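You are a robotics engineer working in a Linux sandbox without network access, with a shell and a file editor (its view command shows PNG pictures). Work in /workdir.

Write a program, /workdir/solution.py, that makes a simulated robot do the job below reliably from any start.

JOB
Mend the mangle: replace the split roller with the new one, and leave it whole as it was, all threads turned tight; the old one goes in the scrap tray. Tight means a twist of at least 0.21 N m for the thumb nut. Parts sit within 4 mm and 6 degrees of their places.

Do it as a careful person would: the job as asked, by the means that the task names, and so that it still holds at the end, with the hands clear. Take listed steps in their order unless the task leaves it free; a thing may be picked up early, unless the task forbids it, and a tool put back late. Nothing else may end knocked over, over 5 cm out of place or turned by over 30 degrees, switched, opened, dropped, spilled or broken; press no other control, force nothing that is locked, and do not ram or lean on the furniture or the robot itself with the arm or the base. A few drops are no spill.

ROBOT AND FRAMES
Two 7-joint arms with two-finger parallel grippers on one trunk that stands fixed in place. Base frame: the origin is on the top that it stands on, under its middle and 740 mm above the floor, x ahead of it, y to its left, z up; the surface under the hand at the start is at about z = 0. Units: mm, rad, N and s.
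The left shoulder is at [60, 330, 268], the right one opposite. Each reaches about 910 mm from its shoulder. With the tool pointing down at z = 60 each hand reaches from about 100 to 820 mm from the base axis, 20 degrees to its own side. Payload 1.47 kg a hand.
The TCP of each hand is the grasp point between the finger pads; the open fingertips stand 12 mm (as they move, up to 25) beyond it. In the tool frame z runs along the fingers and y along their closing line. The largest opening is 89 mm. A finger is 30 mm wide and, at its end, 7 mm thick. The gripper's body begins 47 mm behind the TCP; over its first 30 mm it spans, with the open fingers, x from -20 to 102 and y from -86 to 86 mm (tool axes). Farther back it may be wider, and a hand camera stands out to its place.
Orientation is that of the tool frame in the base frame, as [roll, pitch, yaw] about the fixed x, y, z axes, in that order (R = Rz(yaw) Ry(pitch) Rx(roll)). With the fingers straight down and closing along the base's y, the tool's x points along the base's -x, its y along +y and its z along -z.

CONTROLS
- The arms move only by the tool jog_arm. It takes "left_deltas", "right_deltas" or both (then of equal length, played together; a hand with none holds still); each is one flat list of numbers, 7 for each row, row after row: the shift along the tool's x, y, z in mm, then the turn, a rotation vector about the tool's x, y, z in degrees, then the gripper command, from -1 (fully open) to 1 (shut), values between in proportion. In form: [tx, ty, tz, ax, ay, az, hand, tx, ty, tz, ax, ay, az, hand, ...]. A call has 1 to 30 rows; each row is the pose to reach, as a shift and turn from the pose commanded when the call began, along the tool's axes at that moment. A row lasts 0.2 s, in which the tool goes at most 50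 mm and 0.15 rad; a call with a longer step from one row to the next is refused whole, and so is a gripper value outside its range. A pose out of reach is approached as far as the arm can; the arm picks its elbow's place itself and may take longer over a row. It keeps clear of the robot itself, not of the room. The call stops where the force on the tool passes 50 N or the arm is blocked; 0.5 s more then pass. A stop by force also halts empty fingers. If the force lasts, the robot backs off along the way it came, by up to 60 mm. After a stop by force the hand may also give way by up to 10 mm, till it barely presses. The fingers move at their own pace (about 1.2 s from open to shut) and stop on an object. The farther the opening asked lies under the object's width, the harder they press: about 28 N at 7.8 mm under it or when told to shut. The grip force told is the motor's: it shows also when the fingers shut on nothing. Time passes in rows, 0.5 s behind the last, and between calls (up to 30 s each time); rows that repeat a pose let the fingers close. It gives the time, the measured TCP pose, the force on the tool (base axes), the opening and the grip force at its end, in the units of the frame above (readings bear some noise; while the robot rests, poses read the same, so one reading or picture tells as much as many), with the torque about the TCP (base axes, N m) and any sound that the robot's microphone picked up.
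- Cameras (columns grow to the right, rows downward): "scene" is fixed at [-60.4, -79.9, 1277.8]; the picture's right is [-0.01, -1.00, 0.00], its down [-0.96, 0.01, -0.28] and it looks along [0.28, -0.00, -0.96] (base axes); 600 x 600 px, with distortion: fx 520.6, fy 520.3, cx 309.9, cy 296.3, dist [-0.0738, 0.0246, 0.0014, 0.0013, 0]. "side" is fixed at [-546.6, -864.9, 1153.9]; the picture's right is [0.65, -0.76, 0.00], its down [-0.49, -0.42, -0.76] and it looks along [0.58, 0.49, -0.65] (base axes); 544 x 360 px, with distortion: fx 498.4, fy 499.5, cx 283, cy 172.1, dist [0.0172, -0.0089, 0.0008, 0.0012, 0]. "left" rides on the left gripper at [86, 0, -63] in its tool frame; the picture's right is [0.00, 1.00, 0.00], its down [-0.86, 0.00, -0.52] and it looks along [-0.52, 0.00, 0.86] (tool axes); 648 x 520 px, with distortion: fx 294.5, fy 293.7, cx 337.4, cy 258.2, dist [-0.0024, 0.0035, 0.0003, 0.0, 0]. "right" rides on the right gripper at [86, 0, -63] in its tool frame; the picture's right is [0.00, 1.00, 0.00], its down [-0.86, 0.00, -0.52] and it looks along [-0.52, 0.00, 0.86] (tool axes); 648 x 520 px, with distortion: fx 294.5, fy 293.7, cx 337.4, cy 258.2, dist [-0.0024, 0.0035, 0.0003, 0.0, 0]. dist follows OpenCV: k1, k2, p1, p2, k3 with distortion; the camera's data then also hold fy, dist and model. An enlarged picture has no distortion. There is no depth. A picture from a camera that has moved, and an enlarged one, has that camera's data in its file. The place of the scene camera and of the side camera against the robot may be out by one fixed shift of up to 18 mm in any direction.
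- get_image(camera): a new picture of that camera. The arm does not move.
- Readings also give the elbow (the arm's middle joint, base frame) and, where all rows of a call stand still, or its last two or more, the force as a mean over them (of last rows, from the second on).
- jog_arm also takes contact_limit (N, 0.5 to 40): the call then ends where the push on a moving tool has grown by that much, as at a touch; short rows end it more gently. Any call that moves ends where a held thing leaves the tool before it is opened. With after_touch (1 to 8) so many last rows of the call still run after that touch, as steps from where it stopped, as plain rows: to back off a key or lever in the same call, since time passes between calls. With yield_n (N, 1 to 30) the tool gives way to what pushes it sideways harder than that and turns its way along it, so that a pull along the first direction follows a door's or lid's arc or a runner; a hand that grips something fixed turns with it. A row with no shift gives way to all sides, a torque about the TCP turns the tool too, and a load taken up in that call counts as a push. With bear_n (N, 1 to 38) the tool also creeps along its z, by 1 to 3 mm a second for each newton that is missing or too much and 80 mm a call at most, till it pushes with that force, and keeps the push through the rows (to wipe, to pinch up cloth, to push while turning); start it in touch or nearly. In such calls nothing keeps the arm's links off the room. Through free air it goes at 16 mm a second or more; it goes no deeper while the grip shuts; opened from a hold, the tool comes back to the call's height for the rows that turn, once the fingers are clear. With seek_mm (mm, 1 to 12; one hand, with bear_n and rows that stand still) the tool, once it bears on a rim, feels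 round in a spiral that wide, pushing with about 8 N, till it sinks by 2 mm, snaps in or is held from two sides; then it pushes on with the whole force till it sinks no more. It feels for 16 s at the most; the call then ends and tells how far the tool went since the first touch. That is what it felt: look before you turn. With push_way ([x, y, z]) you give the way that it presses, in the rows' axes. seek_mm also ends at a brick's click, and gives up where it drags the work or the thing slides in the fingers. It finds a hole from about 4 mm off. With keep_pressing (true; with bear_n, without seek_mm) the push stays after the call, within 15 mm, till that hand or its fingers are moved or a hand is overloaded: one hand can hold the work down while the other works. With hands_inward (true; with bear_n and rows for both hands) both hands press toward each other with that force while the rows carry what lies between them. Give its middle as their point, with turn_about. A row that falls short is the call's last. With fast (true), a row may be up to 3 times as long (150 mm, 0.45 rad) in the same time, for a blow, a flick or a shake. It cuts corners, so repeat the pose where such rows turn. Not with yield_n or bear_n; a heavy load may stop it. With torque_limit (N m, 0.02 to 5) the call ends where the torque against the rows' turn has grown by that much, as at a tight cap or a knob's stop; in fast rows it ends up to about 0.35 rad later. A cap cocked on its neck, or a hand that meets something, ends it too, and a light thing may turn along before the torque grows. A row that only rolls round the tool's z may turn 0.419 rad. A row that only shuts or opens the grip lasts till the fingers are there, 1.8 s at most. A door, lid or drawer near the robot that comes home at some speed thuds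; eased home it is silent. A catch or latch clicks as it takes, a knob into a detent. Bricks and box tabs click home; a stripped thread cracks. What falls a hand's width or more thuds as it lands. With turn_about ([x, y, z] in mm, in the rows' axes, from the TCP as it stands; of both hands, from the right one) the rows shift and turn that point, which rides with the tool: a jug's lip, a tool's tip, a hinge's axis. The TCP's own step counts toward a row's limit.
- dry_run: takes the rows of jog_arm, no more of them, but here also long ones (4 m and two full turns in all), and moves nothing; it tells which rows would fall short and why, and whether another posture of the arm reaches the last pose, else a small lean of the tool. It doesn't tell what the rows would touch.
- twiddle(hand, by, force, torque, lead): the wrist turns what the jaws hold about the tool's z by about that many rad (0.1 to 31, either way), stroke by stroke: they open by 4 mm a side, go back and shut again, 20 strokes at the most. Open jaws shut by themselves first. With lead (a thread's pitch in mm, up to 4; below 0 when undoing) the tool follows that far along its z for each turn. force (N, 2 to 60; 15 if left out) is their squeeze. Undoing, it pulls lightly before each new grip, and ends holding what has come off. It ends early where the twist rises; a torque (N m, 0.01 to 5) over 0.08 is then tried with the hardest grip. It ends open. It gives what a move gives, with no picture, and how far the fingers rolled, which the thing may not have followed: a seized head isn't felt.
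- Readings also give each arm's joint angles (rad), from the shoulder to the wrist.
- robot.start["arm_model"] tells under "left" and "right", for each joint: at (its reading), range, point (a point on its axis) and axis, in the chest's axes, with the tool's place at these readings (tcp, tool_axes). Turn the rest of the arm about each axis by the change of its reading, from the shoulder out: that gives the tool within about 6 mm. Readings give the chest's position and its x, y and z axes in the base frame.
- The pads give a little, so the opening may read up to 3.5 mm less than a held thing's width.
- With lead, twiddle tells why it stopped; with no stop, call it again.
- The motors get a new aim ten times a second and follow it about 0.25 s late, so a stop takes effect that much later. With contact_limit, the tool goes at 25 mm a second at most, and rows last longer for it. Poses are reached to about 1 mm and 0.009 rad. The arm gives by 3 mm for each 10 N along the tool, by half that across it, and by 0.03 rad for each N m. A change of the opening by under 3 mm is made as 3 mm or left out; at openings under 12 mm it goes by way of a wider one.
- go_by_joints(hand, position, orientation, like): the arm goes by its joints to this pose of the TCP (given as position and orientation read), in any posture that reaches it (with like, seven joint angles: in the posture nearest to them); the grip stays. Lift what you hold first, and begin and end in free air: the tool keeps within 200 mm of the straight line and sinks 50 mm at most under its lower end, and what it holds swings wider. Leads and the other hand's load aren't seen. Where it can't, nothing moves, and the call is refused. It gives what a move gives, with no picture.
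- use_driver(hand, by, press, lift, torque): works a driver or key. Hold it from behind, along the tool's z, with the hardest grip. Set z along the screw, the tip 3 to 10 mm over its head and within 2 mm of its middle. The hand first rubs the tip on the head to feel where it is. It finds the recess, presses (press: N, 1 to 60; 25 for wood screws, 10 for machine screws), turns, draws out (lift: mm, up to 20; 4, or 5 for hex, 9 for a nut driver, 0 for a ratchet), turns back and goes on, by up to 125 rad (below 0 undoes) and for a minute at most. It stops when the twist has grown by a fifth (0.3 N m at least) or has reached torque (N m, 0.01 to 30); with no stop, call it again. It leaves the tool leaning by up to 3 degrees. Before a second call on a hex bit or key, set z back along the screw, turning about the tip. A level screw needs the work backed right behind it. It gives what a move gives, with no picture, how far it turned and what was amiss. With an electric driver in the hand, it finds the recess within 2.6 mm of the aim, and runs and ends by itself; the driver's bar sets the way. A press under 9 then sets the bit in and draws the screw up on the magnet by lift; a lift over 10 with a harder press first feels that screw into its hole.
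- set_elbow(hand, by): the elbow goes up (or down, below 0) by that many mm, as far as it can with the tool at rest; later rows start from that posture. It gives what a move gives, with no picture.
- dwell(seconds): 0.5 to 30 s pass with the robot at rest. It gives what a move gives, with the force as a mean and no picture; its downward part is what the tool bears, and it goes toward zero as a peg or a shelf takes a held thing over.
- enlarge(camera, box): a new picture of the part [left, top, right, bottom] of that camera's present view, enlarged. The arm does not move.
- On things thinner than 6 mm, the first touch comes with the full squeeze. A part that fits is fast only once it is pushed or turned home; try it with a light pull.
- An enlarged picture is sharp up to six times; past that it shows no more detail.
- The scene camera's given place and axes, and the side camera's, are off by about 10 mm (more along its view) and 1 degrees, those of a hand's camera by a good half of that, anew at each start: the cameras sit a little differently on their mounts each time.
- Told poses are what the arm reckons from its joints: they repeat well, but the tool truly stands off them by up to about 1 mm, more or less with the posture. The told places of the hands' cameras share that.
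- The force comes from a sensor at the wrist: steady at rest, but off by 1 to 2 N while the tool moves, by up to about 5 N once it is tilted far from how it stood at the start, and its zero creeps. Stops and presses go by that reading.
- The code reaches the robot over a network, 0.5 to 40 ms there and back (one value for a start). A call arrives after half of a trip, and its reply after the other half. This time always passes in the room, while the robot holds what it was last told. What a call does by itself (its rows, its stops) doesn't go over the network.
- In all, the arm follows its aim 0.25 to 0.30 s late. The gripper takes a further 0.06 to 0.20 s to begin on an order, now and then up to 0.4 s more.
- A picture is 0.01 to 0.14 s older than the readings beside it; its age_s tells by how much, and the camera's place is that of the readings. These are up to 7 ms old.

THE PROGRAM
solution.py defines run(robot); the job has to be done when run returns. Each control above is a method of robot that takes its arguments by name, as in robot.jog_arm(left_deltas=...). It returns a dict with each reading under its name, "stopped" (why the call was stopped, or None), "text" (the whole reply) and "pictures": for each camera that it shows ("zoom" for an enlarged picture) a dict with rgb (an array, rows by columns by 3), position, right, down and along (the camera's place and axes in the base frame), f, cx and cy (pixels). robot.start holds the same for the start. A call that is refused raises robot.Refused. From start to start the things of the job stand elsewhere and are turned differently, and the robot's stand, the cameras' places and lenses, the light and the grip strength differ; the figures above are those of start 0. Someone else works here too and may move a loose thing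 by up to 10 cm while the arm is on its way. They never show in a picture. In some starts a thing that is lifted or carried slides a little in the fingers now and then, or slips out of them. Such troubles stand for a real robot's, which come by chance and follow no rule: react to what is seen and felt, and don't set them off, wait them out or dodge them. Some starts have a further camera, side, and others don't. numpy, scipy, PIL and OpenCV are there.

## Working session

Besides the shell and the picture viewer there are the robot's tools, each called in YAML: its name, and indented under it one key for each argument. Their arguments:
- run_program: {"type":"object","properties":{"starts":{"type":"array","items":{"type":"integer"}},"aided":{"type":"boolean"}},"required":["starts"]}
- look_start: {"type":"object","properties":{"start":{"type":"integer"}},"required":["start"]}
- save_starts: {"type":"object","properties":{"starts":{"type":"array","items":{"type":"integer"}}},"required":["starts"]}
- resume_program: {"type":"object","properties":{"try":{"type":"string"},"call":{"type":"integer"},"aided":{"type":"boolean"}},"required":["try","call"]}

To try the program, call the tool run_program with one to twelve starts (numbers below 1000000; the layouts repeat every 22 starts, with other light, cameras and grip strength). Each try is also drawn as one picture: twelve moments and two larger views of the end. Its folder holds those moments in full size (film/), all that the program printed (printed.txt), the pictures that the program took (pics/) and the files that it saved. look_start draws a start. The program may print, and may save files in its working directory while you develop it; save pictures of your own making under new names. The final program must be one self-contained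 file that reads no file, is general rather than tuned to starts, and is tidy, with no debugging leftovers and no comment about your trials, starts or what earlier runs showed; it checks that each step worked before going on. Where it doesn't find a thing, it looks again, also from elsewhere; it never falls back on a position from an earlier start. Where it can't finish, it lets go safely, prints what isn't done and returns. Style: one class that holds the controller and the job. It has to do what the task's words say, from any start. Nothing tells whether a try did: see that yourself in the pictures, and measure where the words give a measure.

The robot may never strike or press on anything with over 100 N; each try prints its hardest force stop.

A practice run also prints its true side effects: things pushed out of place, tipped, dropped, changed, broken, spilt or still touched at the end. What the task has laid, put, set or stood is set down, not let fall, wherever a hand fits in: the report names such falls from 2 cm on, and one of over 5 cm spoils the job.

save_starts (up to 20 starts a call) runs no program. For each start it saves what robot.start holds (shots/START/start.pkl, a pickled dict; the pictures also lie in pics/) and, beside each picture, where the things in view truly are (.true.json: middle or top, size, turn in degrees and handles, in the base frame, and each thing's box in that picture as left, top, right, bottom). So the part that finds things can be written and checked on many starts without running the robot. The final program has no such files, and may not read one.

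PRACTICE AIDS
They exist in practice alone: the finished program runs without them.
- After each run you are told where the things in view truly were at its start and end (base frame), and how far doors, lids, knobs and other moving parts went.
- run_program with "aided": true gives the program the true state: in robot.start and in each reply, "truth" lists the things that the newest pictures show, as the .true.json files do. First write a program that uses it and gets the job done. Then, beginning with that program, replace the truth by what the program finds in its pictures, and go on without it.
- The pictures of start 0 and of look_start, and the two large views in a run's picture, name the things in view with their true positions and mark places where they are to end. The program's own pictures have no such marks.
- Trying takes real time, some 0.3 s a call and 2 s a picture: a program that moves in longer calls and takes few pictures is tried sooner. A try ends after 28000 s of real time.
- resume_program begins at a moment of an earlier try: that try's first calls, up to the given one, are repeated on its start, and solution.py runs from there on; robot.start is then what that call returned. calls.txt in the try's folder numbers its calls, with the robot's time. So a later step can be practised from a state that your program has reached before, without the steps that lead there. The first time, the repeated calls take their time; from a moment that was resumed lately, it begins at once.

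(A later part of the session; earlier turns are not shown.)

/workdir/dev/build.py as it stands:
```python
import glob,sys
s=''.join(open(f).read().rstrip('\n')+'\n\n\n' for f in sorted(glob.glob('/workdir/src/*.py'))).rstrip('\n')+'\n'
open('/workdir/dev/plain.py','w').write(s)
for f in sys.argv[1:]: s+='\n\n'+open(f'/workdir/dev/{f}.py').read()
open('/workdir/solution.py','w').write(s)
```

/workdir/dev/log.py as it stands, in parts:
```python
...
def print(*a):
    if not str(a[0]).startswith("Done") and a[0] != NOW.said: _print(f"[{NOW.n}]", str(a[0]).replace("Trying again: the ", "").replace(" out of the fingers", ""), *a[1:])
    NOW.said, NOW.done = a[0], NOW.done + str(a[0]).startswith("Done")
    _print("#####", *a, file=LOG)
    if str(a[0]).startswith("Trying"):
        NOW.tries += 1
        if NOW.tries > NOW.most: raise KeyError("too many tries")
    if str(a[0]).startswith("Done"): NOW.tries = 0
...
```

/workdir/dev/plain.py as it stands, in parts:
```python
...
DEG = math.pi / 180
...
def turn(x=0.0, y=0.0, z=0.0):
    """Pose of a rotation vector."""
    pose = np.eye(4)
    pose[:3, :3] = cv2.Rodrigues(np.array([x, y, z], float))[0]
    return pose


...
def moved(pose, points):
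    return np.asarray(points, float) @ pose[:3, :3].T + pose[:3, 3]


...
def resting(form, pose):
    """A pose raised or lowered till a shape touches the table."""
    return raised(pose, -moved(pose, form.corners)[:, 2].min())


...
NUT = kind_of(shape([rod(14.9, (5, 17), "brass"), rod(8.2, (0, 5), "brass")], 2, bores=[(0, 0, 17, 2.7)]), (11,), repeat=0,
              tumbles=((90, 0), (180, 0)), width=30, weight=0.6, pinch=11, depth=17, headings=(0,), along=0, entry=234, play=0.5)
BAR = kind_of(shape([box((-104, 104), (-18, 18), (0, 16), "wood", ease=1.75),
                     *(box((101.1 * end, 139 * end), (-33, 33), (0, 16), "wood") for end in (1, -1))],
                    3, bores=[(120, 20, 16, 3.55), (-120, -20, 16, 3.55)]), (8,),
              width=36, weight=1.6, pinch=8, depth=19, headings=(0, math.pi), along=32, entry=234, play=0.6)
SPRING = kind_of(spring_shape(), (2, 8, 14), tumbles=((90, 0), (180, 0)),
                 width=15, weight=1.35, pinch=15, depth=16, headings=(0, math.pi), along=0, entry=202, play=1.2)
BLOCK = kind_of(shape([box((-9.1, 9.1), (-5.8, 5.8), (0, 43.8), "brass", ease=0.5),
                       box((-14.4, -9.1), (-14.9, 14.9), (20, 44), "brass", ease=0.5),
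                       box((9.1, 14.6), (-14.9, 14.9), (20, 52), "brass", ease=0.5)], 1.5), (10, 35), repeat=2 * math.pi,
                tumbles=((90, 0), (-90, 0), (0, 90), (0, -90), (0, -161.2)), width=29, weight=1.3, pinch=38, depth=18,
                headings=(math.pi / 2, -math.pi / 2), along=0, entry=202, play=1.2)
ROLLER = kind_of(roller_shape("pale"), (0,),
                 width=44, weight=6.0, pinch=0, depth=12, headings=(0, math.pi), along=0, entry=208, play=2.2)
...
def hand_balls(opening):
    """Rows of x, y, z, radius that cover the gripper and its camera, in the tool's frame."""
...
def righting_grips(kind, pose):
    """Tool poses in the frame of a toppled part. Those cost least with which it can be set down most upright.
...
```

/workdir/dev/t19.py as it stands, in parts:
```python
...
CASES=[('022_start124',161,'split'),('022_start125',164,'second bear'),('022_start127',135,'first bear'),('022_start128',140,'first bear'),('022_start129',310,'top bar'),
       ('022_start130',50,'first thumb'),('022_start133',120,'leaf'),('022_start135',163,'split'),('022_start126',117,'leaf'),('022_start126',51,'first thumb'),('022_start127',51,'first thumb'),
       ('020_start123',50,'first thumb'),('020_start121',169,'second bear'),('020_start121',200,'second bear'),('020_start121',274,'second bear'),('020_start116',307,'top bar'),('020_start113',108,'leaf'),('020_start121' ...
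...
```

```bash
cd /workdir && cat dev/mock.py dev/log.py dev/slip.py dev/sweep.sh dev/lg.sh dev/e4.py dev/mkresume.py
```

```text
"""Offline stand-in for the robot: kinematics, crude contacts, crude pictures."""
import sys, time, math, importlib.util, itertools, traceback, os
sys.path.insert(0,'/workdir/dev')
import numpy as np, cv2
cv2.setNumThreads(1)
from scipy.spatial.transform import Rotation
from types import SimpleNamespace as R
spec=importlib.util.spec_from_file_location('plain',os.environ.get('PLAIN','/workdir/dev/plain.py')); P=importlib.util.module_from_spec(spec); spec.loader.exec_module(P)
from reach import truth
from util import start
DEG=math.pi/180
np.set_printoptions(precision=2,suppress=True,linewidth=200)
COL=dict(table=(150,178,135),floor=(150,85,40),blue=(50,70,115),wood=(228,185,120),pale=(222,216,208),brass=(205,175,60),steel=(110,110,112),old=(160,115,50),black=(35,35,33),white=(240,232,228),tray=(195,190,188),red=(190,50,40))
def faces_of(body):
    if not hasattr(body,'faces'):
        body.faces=[]
        for pl in body.planes:
            on=body.corners[np.abs(body.corners@pl[:3]+pl[3])<1e-2]
            if len(on)<3: continue
            c=on.mean(0); u=on[0]-c; u/=np.linalg.norm(u); v=np.cross(pl[:3],u)
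            body.faces.append((on[np.argsort(np.arctan2((on-c)@v,(on-c)@u))],pl))
    return body.faces
class Refused(Exception): pass
class Mock:
    Refused=Refused
    def __init__(s,i,seed=0,trouble=0.0,verbose=False):
        s.rng=np.random.default_rng(seed*100+i); s.st=start(i); s.t=0; s.verbose=verbose; s.trouble=trouble
        s.expo=0; s.high=0; s.J=0; s.calls=0; s.pics=0; s.notes=[]; s.cpu=0; s.cpu0=None; s.keep=None; s.force=os.environ.get("FORCE","").split(); s.shove=int(os.environ.get("SHOVE",0))
        chest=P.shift(*s.st['chest position']); chest[:3,:3]=Rotation.from_matrix(np.array(s.st['chest axes']).T).as_matrix()
        s.arms={h:P.arm_of(s.st['arm_model'][h],chest) for h in P.HANDS}
        s.q={h:np.array(s.st[h+'_joint angles'],float) for h in P.HANDS}
        s.cmd={h:s.fk(h) for h in P.HANDS}; s.meas=dict(s.cmd)
        s.off={h:P.shift(*s.rng.normal(size=3)*0.4) for h in P.HANDS}
        s.w={h:88.8 for h in P.HANDS}; s.F={h:np.zeros(3) for h in P.HANDS}; s.Tz={h:0.0 for h in P.HANDS}
        s.mount={h:P.pose_of(np.r_[s.rng.normal(size=3)*3.3,s.rng.normal(size=3)*0.006]) for h in P.HANDS}
        s.cam=P.shift(86,0,-63); s.cam[:3,:3]=Rotation.from_matrix(np.array([[0,1,0],[-0.8555,0,-0.518],[-0.518,0,0.8555]]).T).as_matrix()
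        T={t['name']:t for t in truth(i)}; B=i%22 in(6,10,12,16)
        m=T['mangle frame']; s.M=P.upright(*m['centre'][:2],0,m['yaw']*DEG)
        n=T['new roller']; rest={1:(350,-250),5:(300,-400),6:(850,50),7:(300,-500),10:(850,50),18:(300,-500)}.get(i%22,n['centre'][:2])
        s.RT=P.upright(*rest,0,math.pi/2*B); tr=T['scrap']
        def th(name,kind,pose,colour,seat=None): return R(name=name,kind=kind,form=kind.form,pose=pose,colour=colour,seat=seat,hand=None,held=None,turns=0.0,threaded=False,twist=0.0)
        s.things=[th('frame',P.FRAME,s.M,'pale'),th('tray',P.TRAY,P.upright(*tr['top'][:2],0,(tr['yaw']+90)*DEG),'tray'),th('rest',P.REST,s.RT,'wood'),
                  th('leaflet',P.LEAFLET,s.RT@P.upright(265,-50,0,-math.pi/2),'pale')]
        for name,kind,seat in P.STACK:
            s.things.append(th(name,kind,s.M@seat,{id(P.NUT):'brass',id(P.BAR):'wood',id(P.SPRING):'steel',id(P.BLOCK):'brass'}[id(kind)],seat))
            if kind is P.NUT: s.things[-1].threaded=True; s.things[-1].twist=0.25
        s.things+=[th('old',P.ROLLER,s.M@P.ROLLER_SEAT,'old',P.ROLLER_SEAT),th('new',P.ROLLER,P.upright(*n['centre'],n['yaw']*DEG),'pale',P.ROLLER_SEAT)]
        s.table=P.box((-420,350),(-310,940),(-20,0)); s.floor=P.box((-3000,3000),(-3000,3000),(-760,-740))
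        s.start=s.reply(pictures=P.HANDS); s.start['arm_model']=s.st['arm_model']; s.cpu0=time.process_time()
    def note(s,text):
        if not s.notes or s.notes[-1][1][:30]!=text[:30]:
            s.notes.append((s.calls,text)); print('   !! call',s.calls,'t %.0f'%s.t,text)
    def fk(s,h,q=None): return P.link_poses(s.arms[h],s.q[h] if q is None else q)[6]@s.arms[h].tool
    def true(s,h): return s.off[h]@s.meas[h]
    def held(s,h): return next((t for t in s.things if t.hand==h),None)
    def enter(s):
        d=time.process_time()-s.cpu0; s.cpu+=d; s.t+=min(d,30); s.calls+=1
        if s.verbose and d>3: print('      cpu %.1f before call'%d,s.calls)
    def reply(s,stopped=None,text='',pictures=()):
        r=dict(stopped=stopped,t=s.t,text=text,pictures={h:s.render(h) for h in pictures})
        r['chest position']=s.st['chest position']; r['chest axes']=s.st['chest axes']
        for h in P.HANDS:
            r[h+'_position']=s.meas[h][:3,3].round(1).tolist(); r[h+'_orientation']=list(Rotation.from_matrix(s.meas[h][:3,:3]).as_euler('xyz').round(3))
            t=s.held(h); f=s.F[h]-(P.UP*t.kind.weight if t and not t.threaded else 0)
            r[h+'_force']=(f+s.rng.normal(size=3)*0.25).round(1).tolist(); r[h+'_ft_torque']=[0,0,round(s.Tz[h]+s.rng.normal()*0.005,2)]
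            r[h+'_width']=round(s.w[h],1); r[h+'_finger_force']=28.0 if t else 0.0; r[h+'_joint angles']=list(s.q[h].round(3))
        s.cpu0=time.process_time()
        return r
    # pictures
    def render(s,h):
        s.pics+=1
        W,H,f,cx,cy=648,520,294.5,337.4,258.2; C=s.true(h)@s.cam@s.mount[h]; back=P.inverse(C)
        img=np.zeros((H,W,3),np.float32); inv=np.zeros((H,W),np.float32); X=(np.arange(W,dtype=np.float32)-cx)/f; Y=(np.arange(H,dtype=np.float32)-cy)/f
        light=np.array([0.3,0.2,0.93])
        def draw(body,pose,colour):
            T=back@pose
            for pts,pl in faces_of(body):
                n=T[:3,:3]@pl[:3]; d=pl[3]-n@T[:3,3]
                if d<=0: continue
                q=P.moved(T,pts)
                if q[:,2].min()<8:
                    if q[:,2].max()<8: continue
                    out=[]
                    for a,b in zip(q,np.roll(q,-1,0)):
                        if a[2]>=8: out.append(a)
                        if (a[2]>=8)!=(b[2]>=8): out.append(a+(b-a)*(8-a[2])/(b[2]-a[2]))
                    q=np.array(out)
                px=q[:,:2]/q[:,2:]*f+(cx,cy)
                x0,y0=np.maximum(np.floor(px.min(0)).astype(int)-1,0); x1,y1=np.minimum(np.ceil(px.max(0)).astype(int)+2,(W,H))
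                if x1<=x0 or y1<=y0: continue
                xs=np.arange(x0,x1,dtype=np.float32)[None]; ys=np.arange(y0,y1,dtype=np.float32)[:,None]
                e=np.roll(px,-1,0)-px; L=np.linalg.norm(e,axis=1); sg=np.sign((px[:,0]*e[:,1]-px[:,1]*e[:,0]).sum())
                m=np.ones((y1-y0,x1-x0),bool)
                for p,v,l in zip(px,e,L):
                    if l>1e-6: m&=(np.float32(sg*v[0]/l)*(ys-np.float32(p[1]))-np.float32(sg*v[1]/l)*(xs-np.float32(p[0])))>=-0.01
                z=-(n[0]*X[None,x0:x1]+n[1]*Y[y0:y1,None]+n[2])/d
                m&=z>inv[y0:y1,x0:x1]
                inv[y0:y1,x0:x1][m]=z[m]; img[y0:y1,x0:x1][m]=np.array(COL[colour])*(0.72+0.28*(pose[:3,:3]@pl[:3])@light)
        draw(s.floor,np.eye(4),'floor'); draw(s.table,s.RT,'table')
        for t in s.things:
            for b in t.form.solids:
                c=t.colour
                if t.name=='frame': c=b.colour or ('steel' if b.radius<20 else 'pale')
                elif t.kind is P.ROLLER and b.colour is None: c='steel'
                draw(b,t.pose,c)
        for b in P.finger_shape(s.w[h]).solids[:6]: draw(b,s.true(h),'black')
        for g in P.HANDS:
            balls=P.arm_balls(s.arms[g],s.q[g],P.hand_balls(s.w[g]) if g!=h else np.zeros((0,4)))
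            for c,r,l in zip(P.moved(back,balls.centres),balls.radii,balls.links):
                if c[2]>r+20 and (g!=h or l<4):
                    u,v=c[:2]/c[2]*f+(cx,cy); rr=r*f/c[2]; x0,y0,x1,y1=max(0,int(u-rr)),max(0,int(v-rr)),min(W,int(u+rr)+1),min(H,int(v+rr)+1)
                    if x1>x0 and y1>y0:
                        m=(np.hypot(np.arange(x0,x1)[None]-u,np.arange(y0,y1)[:,None]-v)<rr)&(1/(c[2]-r/2)>inv[y0:y1,x0:x1])
                        inv[y0:y1,x0:x1][m]=1/(c[2]-r/2); img[y0:y1,x0:x1][m]=COL['white']
        img=cv2.GaussianBlur(img,(0,0),0.8)+s.rng.standard_normal((H,W,3),np.float32)*2
        told=s.meas[h]@s.cam; rgb=np.clip(img,0,255).astype(np.uint8)
        if s.keep: cv2.imwrite(f'{s.keep}/{s.calls:03d}_{h}.png',rgb[:,:,::-1])
        return dict(rgb=rgb,position=told[:3,3],right=told[:3,0],down=told[:3,1],along=told[:3,2],f=f,cx=cx,cy=cy)
    def get_image(s,camera):
        s.enter(); s.t+=0.05; return {k:v for k,v in s.reply(pictures=[camera]).items() if k in('pictures','text','stopped')}
    def dwell(s,seconds):
        s.enter(); s.t+=seconds; return s.reply()
    # physics
    def support(s,t,pose):
        """height at which the part's origin is stopped"""
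        L=P.inverse(s.M)@pose
        if abs(L[0,3])<150 and abs(L[1,3])<80 and t.seat is not None:
            seats=[x.seat for x in s.things if x.kind is t.kind]
            ends=[[e,0,0] for e in (-120,120)] if P.is_long(t.kind) else [[0,0,0]] if t.kind is P.NUT else [[e,0,0] for e in (-12,12)]
            miss=min(np.abs(P.moved(L,ends)[::d,:2]-P.moved(seat,ends)[:,:2]).max() for seat in seats for d in ((1,-1) if P.is_long(t.kind) else (1,)))
            if t.inside or miss<{id(P.BAR):1.4,id(P.NUT):0.6}.get(id(t.kind),t.kind.play*1.2):
                if L[2,3]<t.kind.entry-0.3: t.inside=True
                if L[2,3]>t.kind.entry+0.3: t.inside=False
                return t.seat[2,3]+6*(t.kind is P.NUT)
            if miss<25: return t.kind.entry
        L=P.inverse(s.things[1].pose)@pose
        stand=-(t.form.corners@pose[2,:3]).min()
        if abs(L[0,3])<155 and abs(L[1,3])<55: return stand+4
        return stand
    def fingers(s,h,g):
        want=(1-g)*44.5; t=s.held(h); T=s.true(h); w0=s.w[h]
        if t and want>t.kind.width+0.5:
            t.hand=None; s.F[h]=np.zeros(3); s.Tz[h]=0
            if not t.threaded: s.land(t)
            t=None
        if t: return 0
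        s.w[h]=want
        for t in s.things[4:]:
            L=P.inverse(T)@t.pose; c=P.moved(L,(0,0,t.kind.pinch-3*(P.tilt(t.pose)>0.5 and t.kind is P.BLOCK)))
            if P.is_long(t.kind) and abs(L[0,0])>0.3: c=c-L[:3,0]*c[0]/L[0,0]*(abs(c[0])<90)
            if t.hand is None and want<t.kind.width<=w0+1 and abs(c[1])<8 and abs(c[0])<14 and -5<c[2]<26:
                if t.name.endswith('spring') and s.things[6].hand is None and P.gap(s.things[6].pose,s.M@s.things[6].seat)[0]<5: continue
                yaw=0 if t.kind is P.NUT else -math.asin(L[1,0])*np.sign(L[0,0]) if P.is_long(t.kind) else 0
                yaw=-yaw
                if abs(yaw)>0.3: continue
                inside=P.gap(t.pose,s.M@t.seat)[0]<12 or t.threaded
                t.inside=inside
                if abs(c[1])>3 or abs(yaw)>0.05: s.note(f'sloppy grip of {t.name}: {c} {yaw:.3f}')
                if not t.threaded: L=P.shift(c[0],0,c[2])@P.turn(z=-yaw*(t.kind is not P.ROLLER))@P.shift(*-c)@L
                t.hand,t.held=h,L; s.w[h]=t.kind.width; break
        return abs(s.w[h]-w0)/75+0.25 if abs(s.w[h]-w0)>1 else 0
    def land(s,t):
        z=s.support(t,t.pose)
        if t.name=='new' and P.gap(t.pose,s.RT)[0]<60: z=34
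        if t.pose[2,3]-z>3: s.note(f'{t.name} fell {t.pose[2,3]-z:.0f}')
        fell=t.pose[2,3]-z>10
        if len(t.kind.rests)>1 and z<60:
            rest=max(t.kind.rests,key=lambda r:r[2,:3]@t.pose[2,:3])
            if rest[2,:3]@t.pose[2,:3]<0.985: s.note(f'{t.name} let go tilted')
            if fell and t.kind is P.SPRING: t.pose=P.upright(*t.pose[:2,3],0,P.heading(t.pose)+s.rng.normal()*0.2+math.pi*s.rng.integers(2))@t.kind.rests[1]
            elif fell: rest=t.kind.rests[s.rng.integers(len(t.kind.rests))]; t.pose=P.upright(*t.pose[:2,3],0,s.rng.uniform(0,6.28))@rest
            else: t.pose=P.upright(*t.pose[:2,3],0,P.heading(t.pose@P.inverse(rest)))@rest
        else: t.pose=P.upright(*t.pose[:2,3],z,P.heading(t.pose))
        if t.inside and t.kind is P.NUT: t.threaded,t.turns,t.twist=True,6.0,0.0
    def step(s,h,goal,rolled):
        arm=s.arms[h]; q=s.q[h][None]
        for _ in range(4): q,ok=P.step_towards(arm,q,goal[None])
        lim=np.array(s.st['arm_model'][h]['range']).T; q=np.clip(q[0],lim[0]+0.02,lim[1]-0.02); q[3]=max(q[3],0.45)
        s.q[h]=q; pose=s.fk(h); short=P.gap(pose,goal)[0]>3 or P.gap(pose,goal)[1]>0.05
        pose=pose@P.pose_of(np.r_[s.rng.normal(size=3)*0.3,s.rng.normal(size=3)*(0.003,0.003,0.002)]); s.F[h]=np.zeros(3); t=s.held(h)
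        if t:
            want=s.off[h]@pose@t.held
            if t.kind is P.NUT and not t.threaded and t.inside and want[2,3]<224.5 and rolled>0: t.threaded,t.turns,t.twist=True,6.0,0.0
            if t.threaded:
                t.turns-=rolled/2/math.pi
                t.twist=max(0,-t.turns*2*math.pi*0.6); s.Tz[h]=t.twist
                seat=min((s.M@x.seat for x in s.things if x.kind is P.NUT),key=lambda x:P.gap(x,t.pose)[0])
                t.pose=P.raised(seat,min(6,max(t.turns,0))); d=t.pose[:3,3]-want[:3,3]
                if t.turns>6 and d[2]<-0.3: t.threaded=False; t.pose=want
                else: s.F[h]=d*(6.7,6.7,3.3); pose=P.shift(*d)@pose
            else:
                pen=s.support(t,want)-want[2,3]
                if pen>0: s.F[h]=np.array([0,0,3.3*pen]); pose=P.raised(pose,pen); want=P.raised(want,pen)
                t.pose=want
        s.meas[h]=pose
        return short
    def check(s,h):
        t=s.held(h); b=P.arm_balls(s.arms[h],s.q[h],P.hand_balls(s.w[h])); mv=b.links>0
        if (b.centres[:,2]-b.radii)[mv].min()<-1: s.note(f'{h} hits table')
        for x in s.things:
            if x.hand is None:
                room=P.room_to_boxes(b.centres,b.radii,x.kind.boxes,x.pose)
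                if room[mv].min()<(-3.4 if x.kind is P.NUT or x.kind is P.BLOCK else -1.5): s.note(f'{h} link {b.links[mv][room[mv].argmin()]} hits {x.name} by {-room[mv].min():.1f}')
                if t and not t.inside and not t.threaded:
                    pts=P.moved(P.inverse(x.pose)@t.pose,t.form.points[::5])
                    d=max(P.depth_in(body,pts).max() for body in x.form.solids)
                    if d>3.2+3*(x.name=='rest'): s.note(f'{t.name} hits {x.name} by {d:.1f}')
        o=P.HANDS[1-P.HANDS.index(h)]; ob=P.arm_balls(s.arms[o],s.q[o],P.hand_balls(s.w[o]))
        if P.room_to_balls(b.centres[mv],b.radii[mv],ob.centres,ob.radii)<0: s.note('arms meet')
    def rows(s,left_deltas,right_deltas,limit=True):
        h='left' if left_deltas is not None else 'right'; rows=np.array(left_deltas or right_deltas,float).reshape(-1,7)
        if not 1<=len(rows)<=30 or np.abs(rows[:,6]).max()>1 or not np.isfinite(rows).all(): raise Refused(f'bad rows {len(rows)} {rows[:,6]}')
        poses=[P.pose_of(np.r_[r[:3],r[3:6]*DEG]) for r in rows]
        for a,b in zip([np.eye(4)]+poses,poses):
            six=P.six_of(P.inverse(a)@b); roll=np.linalg.norm(six[3:5])<1e-3
            if limit and (np.linalg.norm(six[:3])>50 or np.linalg.norm(six[3:])>(0.419 if roll else 0.15)): raise Refused(f'long step {six}')
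< truncated lines 217-237 >
            forced=t and any(f in t.name for f in s.force) and t.pose[2,3]<120 and d>25 and all(P.room_to_boxes(P.moved(t.pose,t.form.points)*(1,1,0)+(0,0,3),np.zeros(len(t.form.points)),o.kind.boxes,o.pose).min()>12 for o in s.things if o is not t) and s.rng.random()<0.6
            if forced: s.force.remove(next(f for f in s.force if f in t.name))
            if t and not t.inside and not t.threaded and d>20 and (forced or s.rng.random()<s.trouble):
                if forced or s.rng.random()<0.5: s.note(f'(trouble) {t.name} slips out'); t.hand=None; s.w[h]=0; s.land(t)
                else: s.note(f'(trouble) {t.name} slides'); t.held=P.shift(*s.rng.uniform(-4,4,3)*(1,0,0.5))@P.turn(y=s.rng.uniform(-.06,.06))@t.held
            if not t and d>20 and s.meas[h][2,3]>300 and s.rng.random()<s.trouble/5:
                loose=[x for x in s.things[4:] if x.hand is None and x.pose[2,3]<25]
                if loose: x=loose[s.rng.integers(len(loose))]; x.pose=P.shift(*s.rng.uniform(-40,40,2))@x.pose@P.turn(z=s.rng.uniform(-.4,.4)); s.note(f'(trouble) {x.name} moved')
            if not t and s.shove:
                for x in s.things[4:]:
                    if x.hand is None and x.pose[2,3]<25 and P.gap(x.pose,s.meas[h])[0]<110 and s.meas[h][2,3]<lastz-5 and s.shove and s.rng.random()<0.5:
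                        for _ in range(50):
                            a=s.rng.uniform(0,6.28); new=P.shift(*s.rng.uniform(30,100)*np.array([math.cos(a),math.sin(a)]))@x.pose@P.turn(z=s.rng.uniform(-.4,.4))
                            if x.kind is P.BLOCK: new=P.upright(*new[:2,3],0,P.heading(new))@x.kind.rests[s.rng.choice([0,1,2,1,2,3,4,5])]
                            pts=P.moved(new,x.form.points[::3])
                            if all(P.room_to_boxes(pts,np.zeros(len(pts)),o.kind.boxes,o.pose).min()>8 for o in s.things if o is not x) and P.depth_in(s.table,P.moved(P.inverse(s.RT),pts*(1,1,0)-(0,0,10))).min()>0:
                                x.pose=new; s.shove-=1; s.note(f'(trouble) {x.name} shoved, tilt {P.tilt(new)/DEG:.0f} x up {new[2,0]:.1f}'); break
            if stopped: break
        s.t+=0.5+0.5*bool(stopped)
        if s.verbose>1: print(f'      {s.calls} t {s.t:.1f} +{s.t-t_in:.1f} {h} {len(rows)} rows ->',s.meas[h][:3,3].round(1),'yaw %.0f'%(P.heading(s.meas[h])/DEG),'w',round(s.w[h]),stopped or '',[f.name for f in traceback.extract_stack()[:-1] if f.name not in('jog','drive','<module>','run','mend','one')][-3:])
        return s.reply(stopped,text)
    def dry_run(s,left_deltas=None,right_deltas=None):
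        s.enter(); h,rows,poses=s.rows(left_deltas,right_deltas,False); poses=[s.cmd[h]@p for p in poses]
        path=[p for a,b in zip([s.cmd[h]]+poses,poses) for p in P.straight(a,b)]; s.calls-=0
        return s.reply(text='every row is in reach' if P.follow(s.arms[h],s.q[h],[path])[1].all() else 'row would fall short')
    def go_by_joints(s,hand,position,orientation,like=None):
        s.enter(); goal=P.shift(*position); goal[:3,:3]=Rotation.from_euler('xyz',orientation).as_matrix(); q=np.array(like)[None]
        for _ in range(10): q,ok=P.step_towards(s.arms[hand],q,goal[None])
        if not ok[0]: raise Refused('no posture')
        for qq in np.linspace(s.q[hand],q[0],20): s.q[hand]=qq; s.step(hand,s.fk(hand),0); s.check(hand)
        s.cmd[hand]=goal; s.t+=3.5; s.J+=bool(s.held(hand)); s.expo+=40*bool(s.held(hand))
        if s.verbose>1: print(f'      {s.calls} t {s.t:.1f} {hand} by joints',q[0])
        return s.reply()
    def verdict(s):
        bad=[]
        for t in s.things[4:]:
            if t.name=='old':
                if np.abs(P.moved(P.inverse(s.things[1].pose),t.pose[:3,3])-(0,0,26)).max()>15: bad.append('old')
            elif min(P.gap(s.M@x.seat,t.pose)[0] for x in s.things if x.kind is t.kind)>4 or t.hand: bad.append(t.name)
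            elif t.kind is P.NUT and t.twist<0.23: bad.append('loose')
        return bad
def one(i,seed=0,trouble=0.0,verbose=0,keep=None):
    m=Mock(i,seed,trouble,verbose); m.keep=keep; t=time.time()
    if verbose<1: P.print=lambda x:None if x.startswith('Done') else print('   ',m.calls,x)
    else: P.print=lambda x:print(f'  [{m.calls} t {m.t:.0f} cpu {m.cpu:.0f}]',x)
    try: P.run(m)
    except Exception: traceback.print_exc()
    print(f'== start {i}: bad {m.verdict()} notes {len(m.notes)} sim {m.t:.0f} cpu {m.cpu:.0f} calls {m.calls} pics {m.pics} real {time.time()-t:.0f} expo {m.expo:.0f} high {m.high} J {m.J}',flush=True)
    return m
if __name__=='__main__':
    import argparse; a=argparse.ArgumentParser(); a.add_argument('starts',type=int,nargs='*'); a.add_argument('-v',type=int,default=0); a.add_argument('-s',type=int,default=0); a.add_argument('-t',type=float,default=0); a.add_argument('-k'); a=a.parse_args()
    if a.k: os.system(f'rm -rf {a.k}; mkdir -p {a.k}')
    for i in a.starts: one(i,a.s,a.t,a.v,a.k)
import pickle, sys, time, traceback, warnings
warnings.simplefilter("ignore")
np.set_printoptions(precision=2, suppress=True, linewidth=250)
LOG = open("log.txt", "w", buffering=1)
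FITS, REPLIES, STATES, NOW = [], [], {}, Record(n=0, pic=0, cpu=time.process_time(), total=0.0, mender=None, tries=0, said="", done=0, most=7, longest=1400)
KINDS = dict(FRAME=FRAME, NUT=NUT, BAR=BAR, SPRING=SPRING, BLOCK=BLOCK, ROLLER=ROLLER, TRAY=TRAY, REST=REST, LEAFLET=LEAFLET)
CAM = shift(86.25, 0, -63.2) @ turn(z=math.pi / 2) @ turn(x=-31.12 * DEG)
_print = print
def print(*a):
    if not str(a[0]).startswith("Done") and a[0] != NOW.said: _print(f"[{NOW.n}]", str(a[0]).replace("Trying again: the ", "").replace(" out of the fingers", ""), *a[1:])
    NOW.said, NOW.done = a[0], NOW.done + str(a[0]).startswith("Done")
    _print("#####", *a, file=LOG)
    if str(a[0]).startswith("Trying"):
        NOW.tries += 1
        if NOW.tries > NOW.most: raise KeyError("too many tries")
    if str(a[0]).startswith("Done"): NOW.tries = 0
def note(*a): _print("     ", *a, file=LOG)
def callers(n=3):
    return ">".join([f.name for f in traceback.extract_stack()[:-2] if f.name not in ("jog", "drive", "<module>", "run", "mend", "call", "<genexpr>", "wrapped_", "found_")][-n:])
def brief(pose):
    e = Rotation.from_matrix(pose[:3, :3]).as_euler("xyz", degrees=True)
    return "(%.1f %.1f %.1f | %.1f %.1f %.1f)" % (*pose[:3, 3], *e)
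def state_of(m):
    d = {k: v for k, v in m.__dict__.items() if k in ("openings", "mounts", "doubt", "shunned", "waiting", "arms", "aims")}
    d["bare"] = np.packbits(m.bare)
    d["things"] = [{k: v for k, v in t.__dict__.items() if k not in ("kind", "form")} for t in m.things]
    return pickle.dumps(d)
class Logged:
    def __init__(self, robot):
        self.r, self.start, self.Refused = robot, robot.start, robot.Refused
        REPLIES.append({k: v for k, v in robot.start.items() if k != "pictures"})
        for p in robot.start.get("pictures", {}).values(): p["call"] = NOW.n
    def __getattr__(self, name):
        def call(**kw):
            cpu = time.process_time() - NOW.cpu; NOW.total += cpu
            hand = kw.get("hand") or kw.get("camera") or ("left" if "left_deltas" in kw else "right")
            if NOW.mender is not None and (name == "get_image" or "contact_limit" in kw or True): STATES[NOW.n] = state_of(NOW.mender)
            NOW.n += 1
            if NOW.mender is not None and NOW.mender.reply.get("t", 0) - self.start.get("t", 0) > NOW.longest: raise KeyError("too long")
            try: r = getattr(self.r, name)(**kw)
            except self.Refused as e:
                note("REFUSED", name, e); raise
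            REPLIES.append({**{k: v for k, v in r.items() if k not in ("pictures",)}, "name": name, "kw": kw})
            for p in r.get("pictures", {}).values(): p["call"] = NOW.n
            rows = np.array(kw.get(hand + "_deltas", [])).reshape(-1, 7)
            extra = {k: v for k, v in kw.items() if "limit" in k or k in ("bear_n", "seek_mm", "yield_n")}
            if name == "dry_run": s = f"{len(rows)} rows " + ("SHORT " + r["text"][:300].replace("\n", "|") if "fall short" in r["text"] else "ok")
            elif name == "get_image":
                s = ""
            else:
                o = np.degrees(r[hand + "_orientation"])
                s = (f"{len(rows)}r {rows[-1, :6].round(1).tolist()} " if len(rows) else "") + f"{extra or ''} -> {r[hand + '_position']} ({o[0] % 360 - 180:.1f} {o[1]:.1f} {o[2]:.1f}) F{r.get(hand + '_mean force', r[hand + '_force'])} T{r[hand + '_ft_torque']} w{r[hand + '_width']} {str(r['stopped'] or '').replace('stopped in row ', 'STOP ')[:(7 if 'as much as was asked' in str(r['stopped']) else 400)]}"
                odd = [l for l in r.get("text", "").split("\n") if ("out of reach" in l or not l.startswith(("t:", "left", "right", "chest", "stops so", "head pan"))) and l.strip() and not r["stopped"] and name != "get_image"]
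                if odd: s += " TEXT " + "|".join(odd)[:400]
            _print(f"{NOW.n} t{r.get('t', 0):.0f}" + (f" cpu{cpu:.1f}" if cpu > 0.5 else ""), hand[0].upper(), name[:4], callers(2), s, file=LOG)
            if name == "get_image" and "truth" in r: note("truth", [(t["name"][-6:], t.get("centre", t.get("top")), t.get("yaw")) for t in r["truth"] if t["name"][-5:] not in ("scrap",) and "crank" not in t["name"]])
            NOW.cpu = time.process_time()
            return r
        return call
_view_of, _fit_pose = view_of, fit_pose
def view_of(picture):
    view = _view_of(picture); view.call = picture.get("call"); view.picture = {k: v for k, v in picture.items() if k != "rgb"}
    return view
def fit_pose(views, form, pose, spread, pivot=None, others=(), sweep=True):
    fit = _fit_pose(views, form, pose, spread, pivot, others, sweep)
    name = next((k for k, kind in KINDS.items() if kind.form.solids[0].radius == form.solids[0].radius), "?")
    six = six_of(inverse(pose) @ fit.pose)
    if callers(1) != "fitted": note("fit", callers(1), name, [v.call for v in views], brief(fit.pose), "moved", six[:3], six[3:] / DEG, "share %.2f n %d" % (fit.share, fit.count))
    edges = [visible_edges(v, form, fit.pose, others) for v in views]
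    FITS.append(dict(n=NOW.n, name=name, who=callers(1), guess=pose, pose=fit.pose, share=fit.share, count=fit.count, spread=spread, pivot=pivot,
                     views=[(v.call, v.hand, v.pose, e.pixels.astype(np.float32), e.outline) for v, e in zip(views, edges)]))
    return fit
_mm = Mender.measure_mangle
def wrapped_(self, view):
    seen = _mm(self, view)
    six = six_of(inverse(CAM) @ self.mounts[view.hand])
    note("mangle", brief(self.frame.pose), "seen", seen, "mount", six[:3], six[3:] / DEG)
    return seen
Mender.measure_mangle = wrapped_
_find = Mender.find
def found_(self, thing, views, radius=None):
    first, before = len(FITS), thing.pose
    ok = _find(self, thing, views, radius)
    note("find", thing.name, ok, radius, [v.call for v in views][-3:], brief(thing.pose) if ok else "", "was", None if before is None else brief(before), "shares", sorted({round(float(f["share"]), 2) for f in FITS[first:]})[::-1][:3])
    return ok
Mender.find = found_
def restore(m, blob):
    d = pickle.loads(blob)
    m.bare = np.unpackbits(d.pop("bare"))[:m.bare.size].reshape(m.bare.shape) > 0
    for t, s in zip(m.things, d.pop("things")): t.__dict__.update(s)
    m.__dict__.update(d)
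def body(m): m.mend()
def run(robot):
    try:
        NOW.mender = Mender(Logged(robot))
        body(NOW.mender)
    except Exception:
        note(traceback.format_exc()); print("ABORT", traceback.format_exc().splitlines()[-1])
    finally:
        print("steps %d/14 cpu %.0f" % (NOW.done, NOW.total))
        pickle.dump(dict(fits=FITS, replies=REPLIES, states=STATES), open("record.pkl", "wb"))
NOW.most, NOW.longest = 5, 2400
class Slipper:
    def __init__(s, robot):
        s.r, s.start, s.Refused = robot, robot.start, robot.Refused
        s.rng = np.random.default_rng(int(robot.start["pictures"]["left"]["rgb"].sum())); s.n = 0
    def __getattr__(s, name): return getattr(s.r, name)
    def jog_arm(s, **kw):
        hand = "left" if "left_deltas" in kw else "right"; part = NOW.mender.load(hand); rows = np.array(kw[hand + "_deltas"]).reshape(-1, 7)
        if part and not part.seated and np.abs(rows[:, :3]).max() > 5 and "contact_limit" not in kw and NOW.tries < 2:
            hit = np.flatnonzero(s.rng.random(len(rows)) < 0.022)
            if len(hit):
                k = hit[0]; rows = rows[:min(30, k + 4)].copy(); rows[max(0, k - 1):, 6] = 1 - (part.kind.width + 8) / 44.5
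                r = s.r.jog_arm(**{hand + "_deltas": rows.ravel().tolist()})
                r = s.r.jog_arm(**{hand + "_deltas": [0, 0, 0, 0, 0, 0, 1]})
                print("FORCED SLIP", part.name, r[hand + "_position"], r[hand + "_width"])
                if r[hand + "_width"] < part.kind.width - 6: r["stopped"] = "the held thing left the tool"
                return r
        return s.r.jog_arm(**kw)
_run = run
def run(robot): _run(Slipper(robot))
#!/bin/bash
# usage: sweep.sh name "starts" [mock args]
n=$1; st=($2); shift; shift
cp /workdir/dev/plain.py /tmp/plain_$n.py
export PLAIN=/tmp/plain_$n.py OMP_NUM_THREADS=1 PYTHONWARNINGS=ignore
a=(); b=()
for i in "${!st[@]}"; do if (( i % 2 )); then b+=(${st[$i]}); else a+=(${st[$i]}); fi; done
python3 /workdir/dev/mock.py ${a[@]} "$@" > /tmp/sw_${n}_a.txt 2>&1 &
python3 /workdir/dev/mock.py ${b[@]} "$@" > /tmp/sw_${n}_b.txt 2>&1
wait
cat /tmp/sw_${n}_a.txt /tmp/sw_${n}_b.txt
#!/bin/bash
# lg.sh TRY FROM TO [grep -v pattern]
awk -v a=$2 -v b=$3 '/^[0-9]+ /{n=$1} n>=a && n<=b' $(ls $1/log.txt /workdir/runs/$1*/log.txt 2>/dev/null) | grep -v "truth\|dry_\|get_ \|fit fitted${4:+\|$4}" | sed -E 's/jog_ //; s/\[[-0-9., ]*\] (.*)->/\1->/; s/contact_limit/cl/; s/torque_limit/tl/; s/, /,/g; s/ +/ /g' | cut -c1-${W:-170}
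def body(m):
    part = m.stack[3]
    m.back_off(part)
    m.bring(part, None); print("Done off")
    m.bring(part, m.frame); print("Done on")
    m.finish()
import sys,pickle,base64,zlib,glob
d=glob.glob(f'/workdir/runs/{sys.argv[1]}*')[0]; n=int(sys.argv[2])
rec=pickle.load(open(d+'/record.pkl','rb'))
start={k:v for k,v in rec['replies'][0].items() if k in('arm_model','chest position','chest axes')}
blob=base64.b64encode(zlib.compress(pickle.dumps((n,start,rec['states'][n])))).decode()
open('/workdir/dev/state.py','w').write(f'''import base64, zlib
def run(robot):
    NOW.n, start, blob = pickle.loads(zlib.decompress(base64.b64decode("{blob}")))
    try:
        r = Logged(robot); r.start = {{**start, **robot.start, 'pictures': {{h: dict(position=[0,0,0],right=[1,0,0],down=[0,1,0],along=[0,0,1]) for h in HANDS}}}}; REPLIES[0].update(start, first=NOW.n)
        NOW.mender = Mender(r); restore(NOW.mender, blob)
        body(NOW.mender)
    except Exception:
        print(traceback.format_exc())
    finally:
        print("cpu %.0f t %s" % (NOW.total, NOW.mender.reply.get("t")))
        pickle.dump(dict(fits=FITS, replies=REPLIES, states=STATES), open("record.pkl", "wb"))
''')
print(d.split('/')[-1],n)
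```

```bash
cd /workdir && sed -i "s/,'leaf')/,'leaf spring')/g" dev/t19.py && python3 dev/build.py >/dev/null && (OMP_NUM_THREADS=1 timeout 550 python3 dev/t19.py 2>&1 | cut -c1-230) 
```

```text
124 161 split 1 views True (376.5 87.3 22.5 | 0.0 -0.7 93.8) mid [376.  87.  23.] rest False vague False truth ([376.0, 85.0, 22.0], -87.0) 1.5s
125 164 second bear 1 views True (336.7 -357.9 14.6 | -123.7 90.0 0.0) mid [ 322. -336.   14.] rest True vague False truth ([322.0, -337.0, 15.0], 135.0) 1.8s
127 135 first bear 2 views True (433.6 264.5 26.6 | 174.2 75.4 -99.9) mid [435. 290.  20.] rest False vague False truth ([435.0, 290.0, 20.0], -92.0) 3.1s
128 140 first bear 1 views True (371.3 178.1 14.9 | -90.0 -0.0 -134.9) mid [390. 160.  15.] rest True vague False truth ([390.0, 160.0, 15.0], -135.0) 1.8s
129 310 top bar 1 views True (268.2 -47.2 7.5 | 13.6 -0.3 110.2) mid [270. -47.  15.] rest False vague False truth ([270.0, -46.0, 17.0], -70.0) 0.9s
130 50 first thumb 5 views True (225.2 116.3 217.2 | 0.6 -0.6 -51.0) mid [225. 116. 226.] rest False vague False truth ([224.0, 116.0, 227.0], -28.0) 1.6s
133 120 leaf spring 1 views True (427.8 140.8 7.5 | 90.0 -0.0 -99.9) mid [417. 143.   7.] rest True vague False truth ([418.0, 142.0, 8.0], -100.0) 0.5s
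135 163 split 1 views True (362.9 361.9 25.8 | 0.0 1.1 -161.5) mid [363. 362.  26.] rest False vague False truth ([361.0, 360.0, 22.0], 18.0) 0.2s
126 117 leaf spring 1 views True (505.9 -7.4 8.1 | 89.7 1.1 -164.8) mid [503.   3.   8.] rest False vague False truth ([502.0, 2.0, 8.0], 15.0) 2.6s
126 51 first thumb 1 views True (466.4 54.0 0.0 | 0.0 -0.0 1.0) mid [466.  54.   9.] rest True vague False truth ([468.0, 52.0, 9.0], 87.0) 0.1s
127 51 first thumb 1 views True (97.5 241.1 -0.0 | -0.0 0.0 0.5) mid [ 97. 241.   8.] rest True vague False truth ([97.0, 241.0, 9.0], 123.0) 0.3s
123 50 first thumb 4 views True (674.3 -170.6 15.2 | -90.0 -69.3 -29.9) mid [ 679. -163.   15.] rest False vague False truth ([678.0, -161.0, 18.0], 151.0) 1.2s
121 169 second bear 2 views True (334.0 -139.6 14.4 | -116.5 -90.0 0.0) mid [ 346. -116.   14.] rest True vague False truth ([346.0, -116.0, 15.0], -116.0) 3.5s
121 200 second bear 1 views True (363.4 -545.3 14.4 | -83.5 -90.0 0.0) mid [ 360. -520.   14.] rest True vague False truth ([360.0, -520.0, 15.0], -83.0) 1.6s
121 274 second bear 1 views True (315.2 -126.6 14.6 | -98.0 90.0 0.0) mid [ 312. -101.   14.] rest True vague False truth ([311.0, -100.0, 15.0], 98.0) 1.3s
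116 307 top bar 1 views True (419.8 188.3 -0.0 | 0.0 -0.0 -10.1) mid [420. 188.   8.] rest True vague False truth ([419.0, 188.0, 8.0], -10.0) 0.1s
113 108 leaf spring 1 views True (189.3 3.3 180.8 | 178.9 1.6 81.4) mid [189.   3. 170.] rest False vague False truth ([190.0, 4.0, 170.0], -98.0) 2.0s
121 74 second thumb 10 views False (198.1 -27.5 0.0 | 0.0 0.0 118.5) mid [198. -27.   8.] rest True vague False truth ([376.0, -85.0, 9.0], -65.0) 1.4s
```

```bash
cd /workdir && ls runs | tr '\n' ' ' | cut -c1-1500; echo; (OMP_NUM_THREADS=1 timeout 550 python3 dev/t12.py $(ls runs | grep '^022') > /tmp/a.txt 2>&1 &  OMP_NUM_THREADS=1 timeout 550 python3 dev/t12.py $(ls runs | grep '^020') > /tmp/b.txt 2>&1; wait; cat /tmp/a.txt /tmp/b.txt | cut -c1-200)
```

```text
003_start16 004_start16 005_start16 006_start16 007_start16 008_start16 009_start0 009_start1 009_start2 009_start7 010_start12 010_start16 011_start4 012_start4 013_start4 014_start4 015_start4 016_start4 017_start2 017_start6 017_start7 018_start100 018_start101 018_start102 018_start103 018_start104 018_start105 018_start106 018_start107 018_start108 018_start109 018_start110 018_start111 019_start101 020_start112 020_start113 020_start114 020_start115 020_start116 020_start117 020_start118 020_start119 020_start120 020_start121 020_start122 020_start123 021_start113 022_start124 022_start125 022_start126 022_start127 022_start128 022_start129 022_start130 022_start131 022_start132 022_start133 022_start134 022_start135 

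124 leaflet [ 566. -450.] 0.97/0.48 tray [0.4 1.4] 0.90/0.34 new [-1.2 -0.1 -0.5] 0.85/0.34 rest [ 297. -399.] 0.72/0.00 3s
125 leaflet [ 572. -468.] 0.99/0.37 tray [-0.3  1.2] 0.94/0.00 new [ 0.2 -0.3  0.4] 0.83/0.26 rest [ 298. -398.] 0.68/0.00 3s
126 leaflet [902. 313.] 0.94/0.55 tray [0.4 4.1] 0.85/0.60 new [10.   7.2 -7.5] 0.84/0.00 rest [857.  46.] 0.84/0.55 3s close [-0.8  0.5] 0.73/0.68
127 leaflet [ 566. -351.] 0.89/0.68 tray [1.1 0.5] 1.00/0.33 new [-1.5 -0.7  0.1] 0.88/0.32 rest [ 298. -307.] 0.77/0.00 3s
128 leaflet [ 566. -550.] 0.99/0.63 tray [-0.1  2.1] 0.97/0.00 new [-0.1 -1.8 -1.8] 0.76/0.35 rest [ 367. -500.] 0.73/0.70 3s
129 leaflet [ 568. -557.] 1.00/0.59 tray [1.4 0.3] 0.88/0.40 new [-2.  -0.6  0.6] 0.86/0.26 rest [ 297. -500.] 0.76/0.00 3s close [ 0.1 -1. ] 0.70/0.47
130 leaflet [ 566. -451.] 0.95/0.65 tray [0.3 2. ] 0.85/0.28 new [-0.1 -0.2 -1. ] 0.87/0.33 rest [ 298. -399.] 0.76/0.00 3s
131 leaflet [ 574. -357.] 0.95/0.65 tray [-0.6  1.9] 0.96/0.47 new [-0.3 -0.7 -2.3] 0.84/0.24 rest [ 297. -300.] 0.78/0.00 3s
132 leaflet [ 566. -448.] 0.83/0.71 tray [-2.1  1.2] 0.96/0.27 new [-0.6  0.6 -1.2] 0.79/0.21 rest [ 298. -399.] 0.74/0.00 3s close [-0.7  1. ] 0.75/0.74
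133 leaflet [ 620. -288.] 0.83/0.49 tray [-2.9 -2.2] 0.83/0.25 new [-0.1  0.1 -2.1] 0.84/0.33 rest [ 348. -251.] 0.57/0.53 3s
134 leaflet [ 615. -302.] 0.90/0.57 tray [ 0.2 -1.7] 0.79/0.00 new [-1.7 -0.4 -3. ] 0.81/0.32 rest [ 348. -252.] 0.69/0.00 2s
135 leaflet [ 565. -350.] 0.89/0.66 tray [-0.6  1.3] 0.99/0.00 new [-1.2 -1.4 -3.5] 0.80/0.34 rest [ 301. -302.] 0.80/0.00 3s close [-0.3  0.2] 0.73/0.62
112 leaflet [ 616. -300.] 0.89/0.57 tray [-0.3  2. ] 0.94/0.00 new [ 0.1  0.3 -0.3] 0.89/0.34 rest [ 348. -253.] 0.71/0.00 3s close [-3.7 -1.8] 0.68/0.58
113 leaflet [ 566. -350.] 0.90/0.63 tray [ 1.6 -0.2] 0.99/0.26 new [ 0.7 -3.4 -3.5] 0.77/0.34 rest [ 302. -303.] 0.69/0.00 3s
114 leaflet [ 566. -348.] 0.80/0.74 tray [0.5 1.2] 0.94/0.32 new [0.1 1.4 0.4] 0.86/0.36 rest [ 299. -302.] 0.72/0.00 3s close [0.3 0.5] 0.85/0.71
115 leaflet [ 566. -451.] 0.65/0.41 tray [0.1 1.2] 0.90/0.37 new False 0.00/0.54 3s close [-1.1 -0. ] 0.73/0.31
116 leaflet [904. 313.] 0.96/0.32 tray [ 1.8 -0.5] 0.93/0.00 new [ 7.6 -4.  -2.1] 0.79/0.40 rest [845.  49.] 0.79/0.67 3s close [0.8 0.5] 0.75/0.57
117 leaflet [ 565. -553.] 0.93/0.61 tray [-0.5  0.5] 0.98/0.29 new [-1.8  1.7 -1.2] 0.72/0.31 rest [ 298. -500.] 0.61/0.58 3s close [0.6 1.2] 0.76/0.64
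118 leaflet [ 616. -400.] 0.94/0.50 tray [0.6 0.8] 0.93/0.31 new [-0.2 -0.2 -0.5] 0.87/0.28 rest [ 347. -349.] 0.78/0.43 3s close [ 0.1 -0.6] 0.91/0.91
119 leaflet [ 566. -450.] 0.95/0.52 tray [-1.2  0.8] 0.93/0.61 new [-0.8 -1.2  1.4] 0.85/0.31 rest [ 298. -400.] 0.77/0.00 3s close [ 0.7 -3.9] 0.61/0.50
120 leaflet [899. 318.] 0.93/0.38 tray [-1.7 -1.4] 0.96/0.48 new [ 1.1  2.9 -1.4] 0.82/0.23 rest [815. -59.] 0.81/0.60 3s close [-0.6 -0.5] 0.93/0.00
121 leaflet [ 622. -315.] 0.92/0.46 tray [0.7 1. ] 0.99/0.00 new [-0.1 -0.4 -1.7] 0.84/0.28 rest [ 347. -252.] 0.58/0.00 3s close [0.2 0.1] 0.96/0.90
122 leaflet [899. 316.] 0.96/0.71 tray [-1.5 -1.4] 0.96/0.71 new [ 0.4  0.7 -3.1] 0.77/0.39 rest [853.  50.] 0.69/0.50 3s close [-0.8  1.4] 0.68/0.61
123 leaflet [ 615. -301.] 0.77/0.51 tray [0.  1.2] 0.95/0.26 new [-2.5  0.  -0.7] 0.85/0.30 rest [ 346. -249.] 0.62/0.00 3s
```

```bash
cd /workdir && grep -h -i "left the\|leaves\|slipp" runs/018*/log.txt runs/020*/log.txt | grep -v '^#' | sed -E 's/.* w([0-9.]+) /w\1 /' | cut -c1-200; grep -h "^#.*slipped" runs/018*/log.txt runs/020*/log.txt | wc -l; python3 - <<'E'
import sys; sys.path.insert(0,'dev')
from plain import *
g=righting_grips(SPRING,SPRING.rests[2])[0][0]; e=resting(SPRING.form,turn(x=128*DEG)); b=hand_balls(15); print((moved(e@g,b[:,:3])[:,2]-b[:,3]).min())
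g=righting_grips(SPRING,SPRING.rests[2])[1][0]; print((moved(e@g,b[:,:3])[:,2]-b[:,3]).min())
for k in (NUT,BAR,SPRING,BLOCK,ROLLER): print(len(k.form.points),k.middle)
E
```

```text
w0.0 STOP 10 (right hand): the held thing left the tool; the commanded pose is now the measured one
w0.0 STOP 5 (left hand): the held thing left the tool; the commanded pose is now the measured one
w0.0 STOP 3 (left hand): the held thing left the tool; the commanded pose is now the measured one
w0.0 STOP 8 (left hand): the held thing left the tool; the commanded pose is now the measured one
w0.0 STOP 3 (left hand): the held thing left the tool; the commanded pose is now the measured one
w0.0 STOP 2 (left hand): the held thing left the tool; the commanded pose is now the measured one
w0.0 STOP 4 (left hand): the held thing left the tool; the commanded pose is now the measured one
w0.0 STOP 3 (right hand): the held thing left the tool; the commanded pose is now the measured one
w6.8 STOP 3 (left hand): the held thing left the tool; the commanded pose is now the measured one
w0.0 stopped (right hand): the held thing left the tool; the commanded pose is now the measured one
w0.0 STOP 26 (right hand): the held thing left the tool; the commanded pose is now the measured one
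w0.0 STOP 5 (left hand): the held thing left the tool; the commanded pose is now the measured one
13
1.2321677653016714
1.2321677653016678
520 [0.  0.  8.5]
1136 [0. 0. 8.]
704 [ 0.    0.   11.25]
1694 [ 0.1  0.  26. ]
2344 [0. 0. 0.]
```

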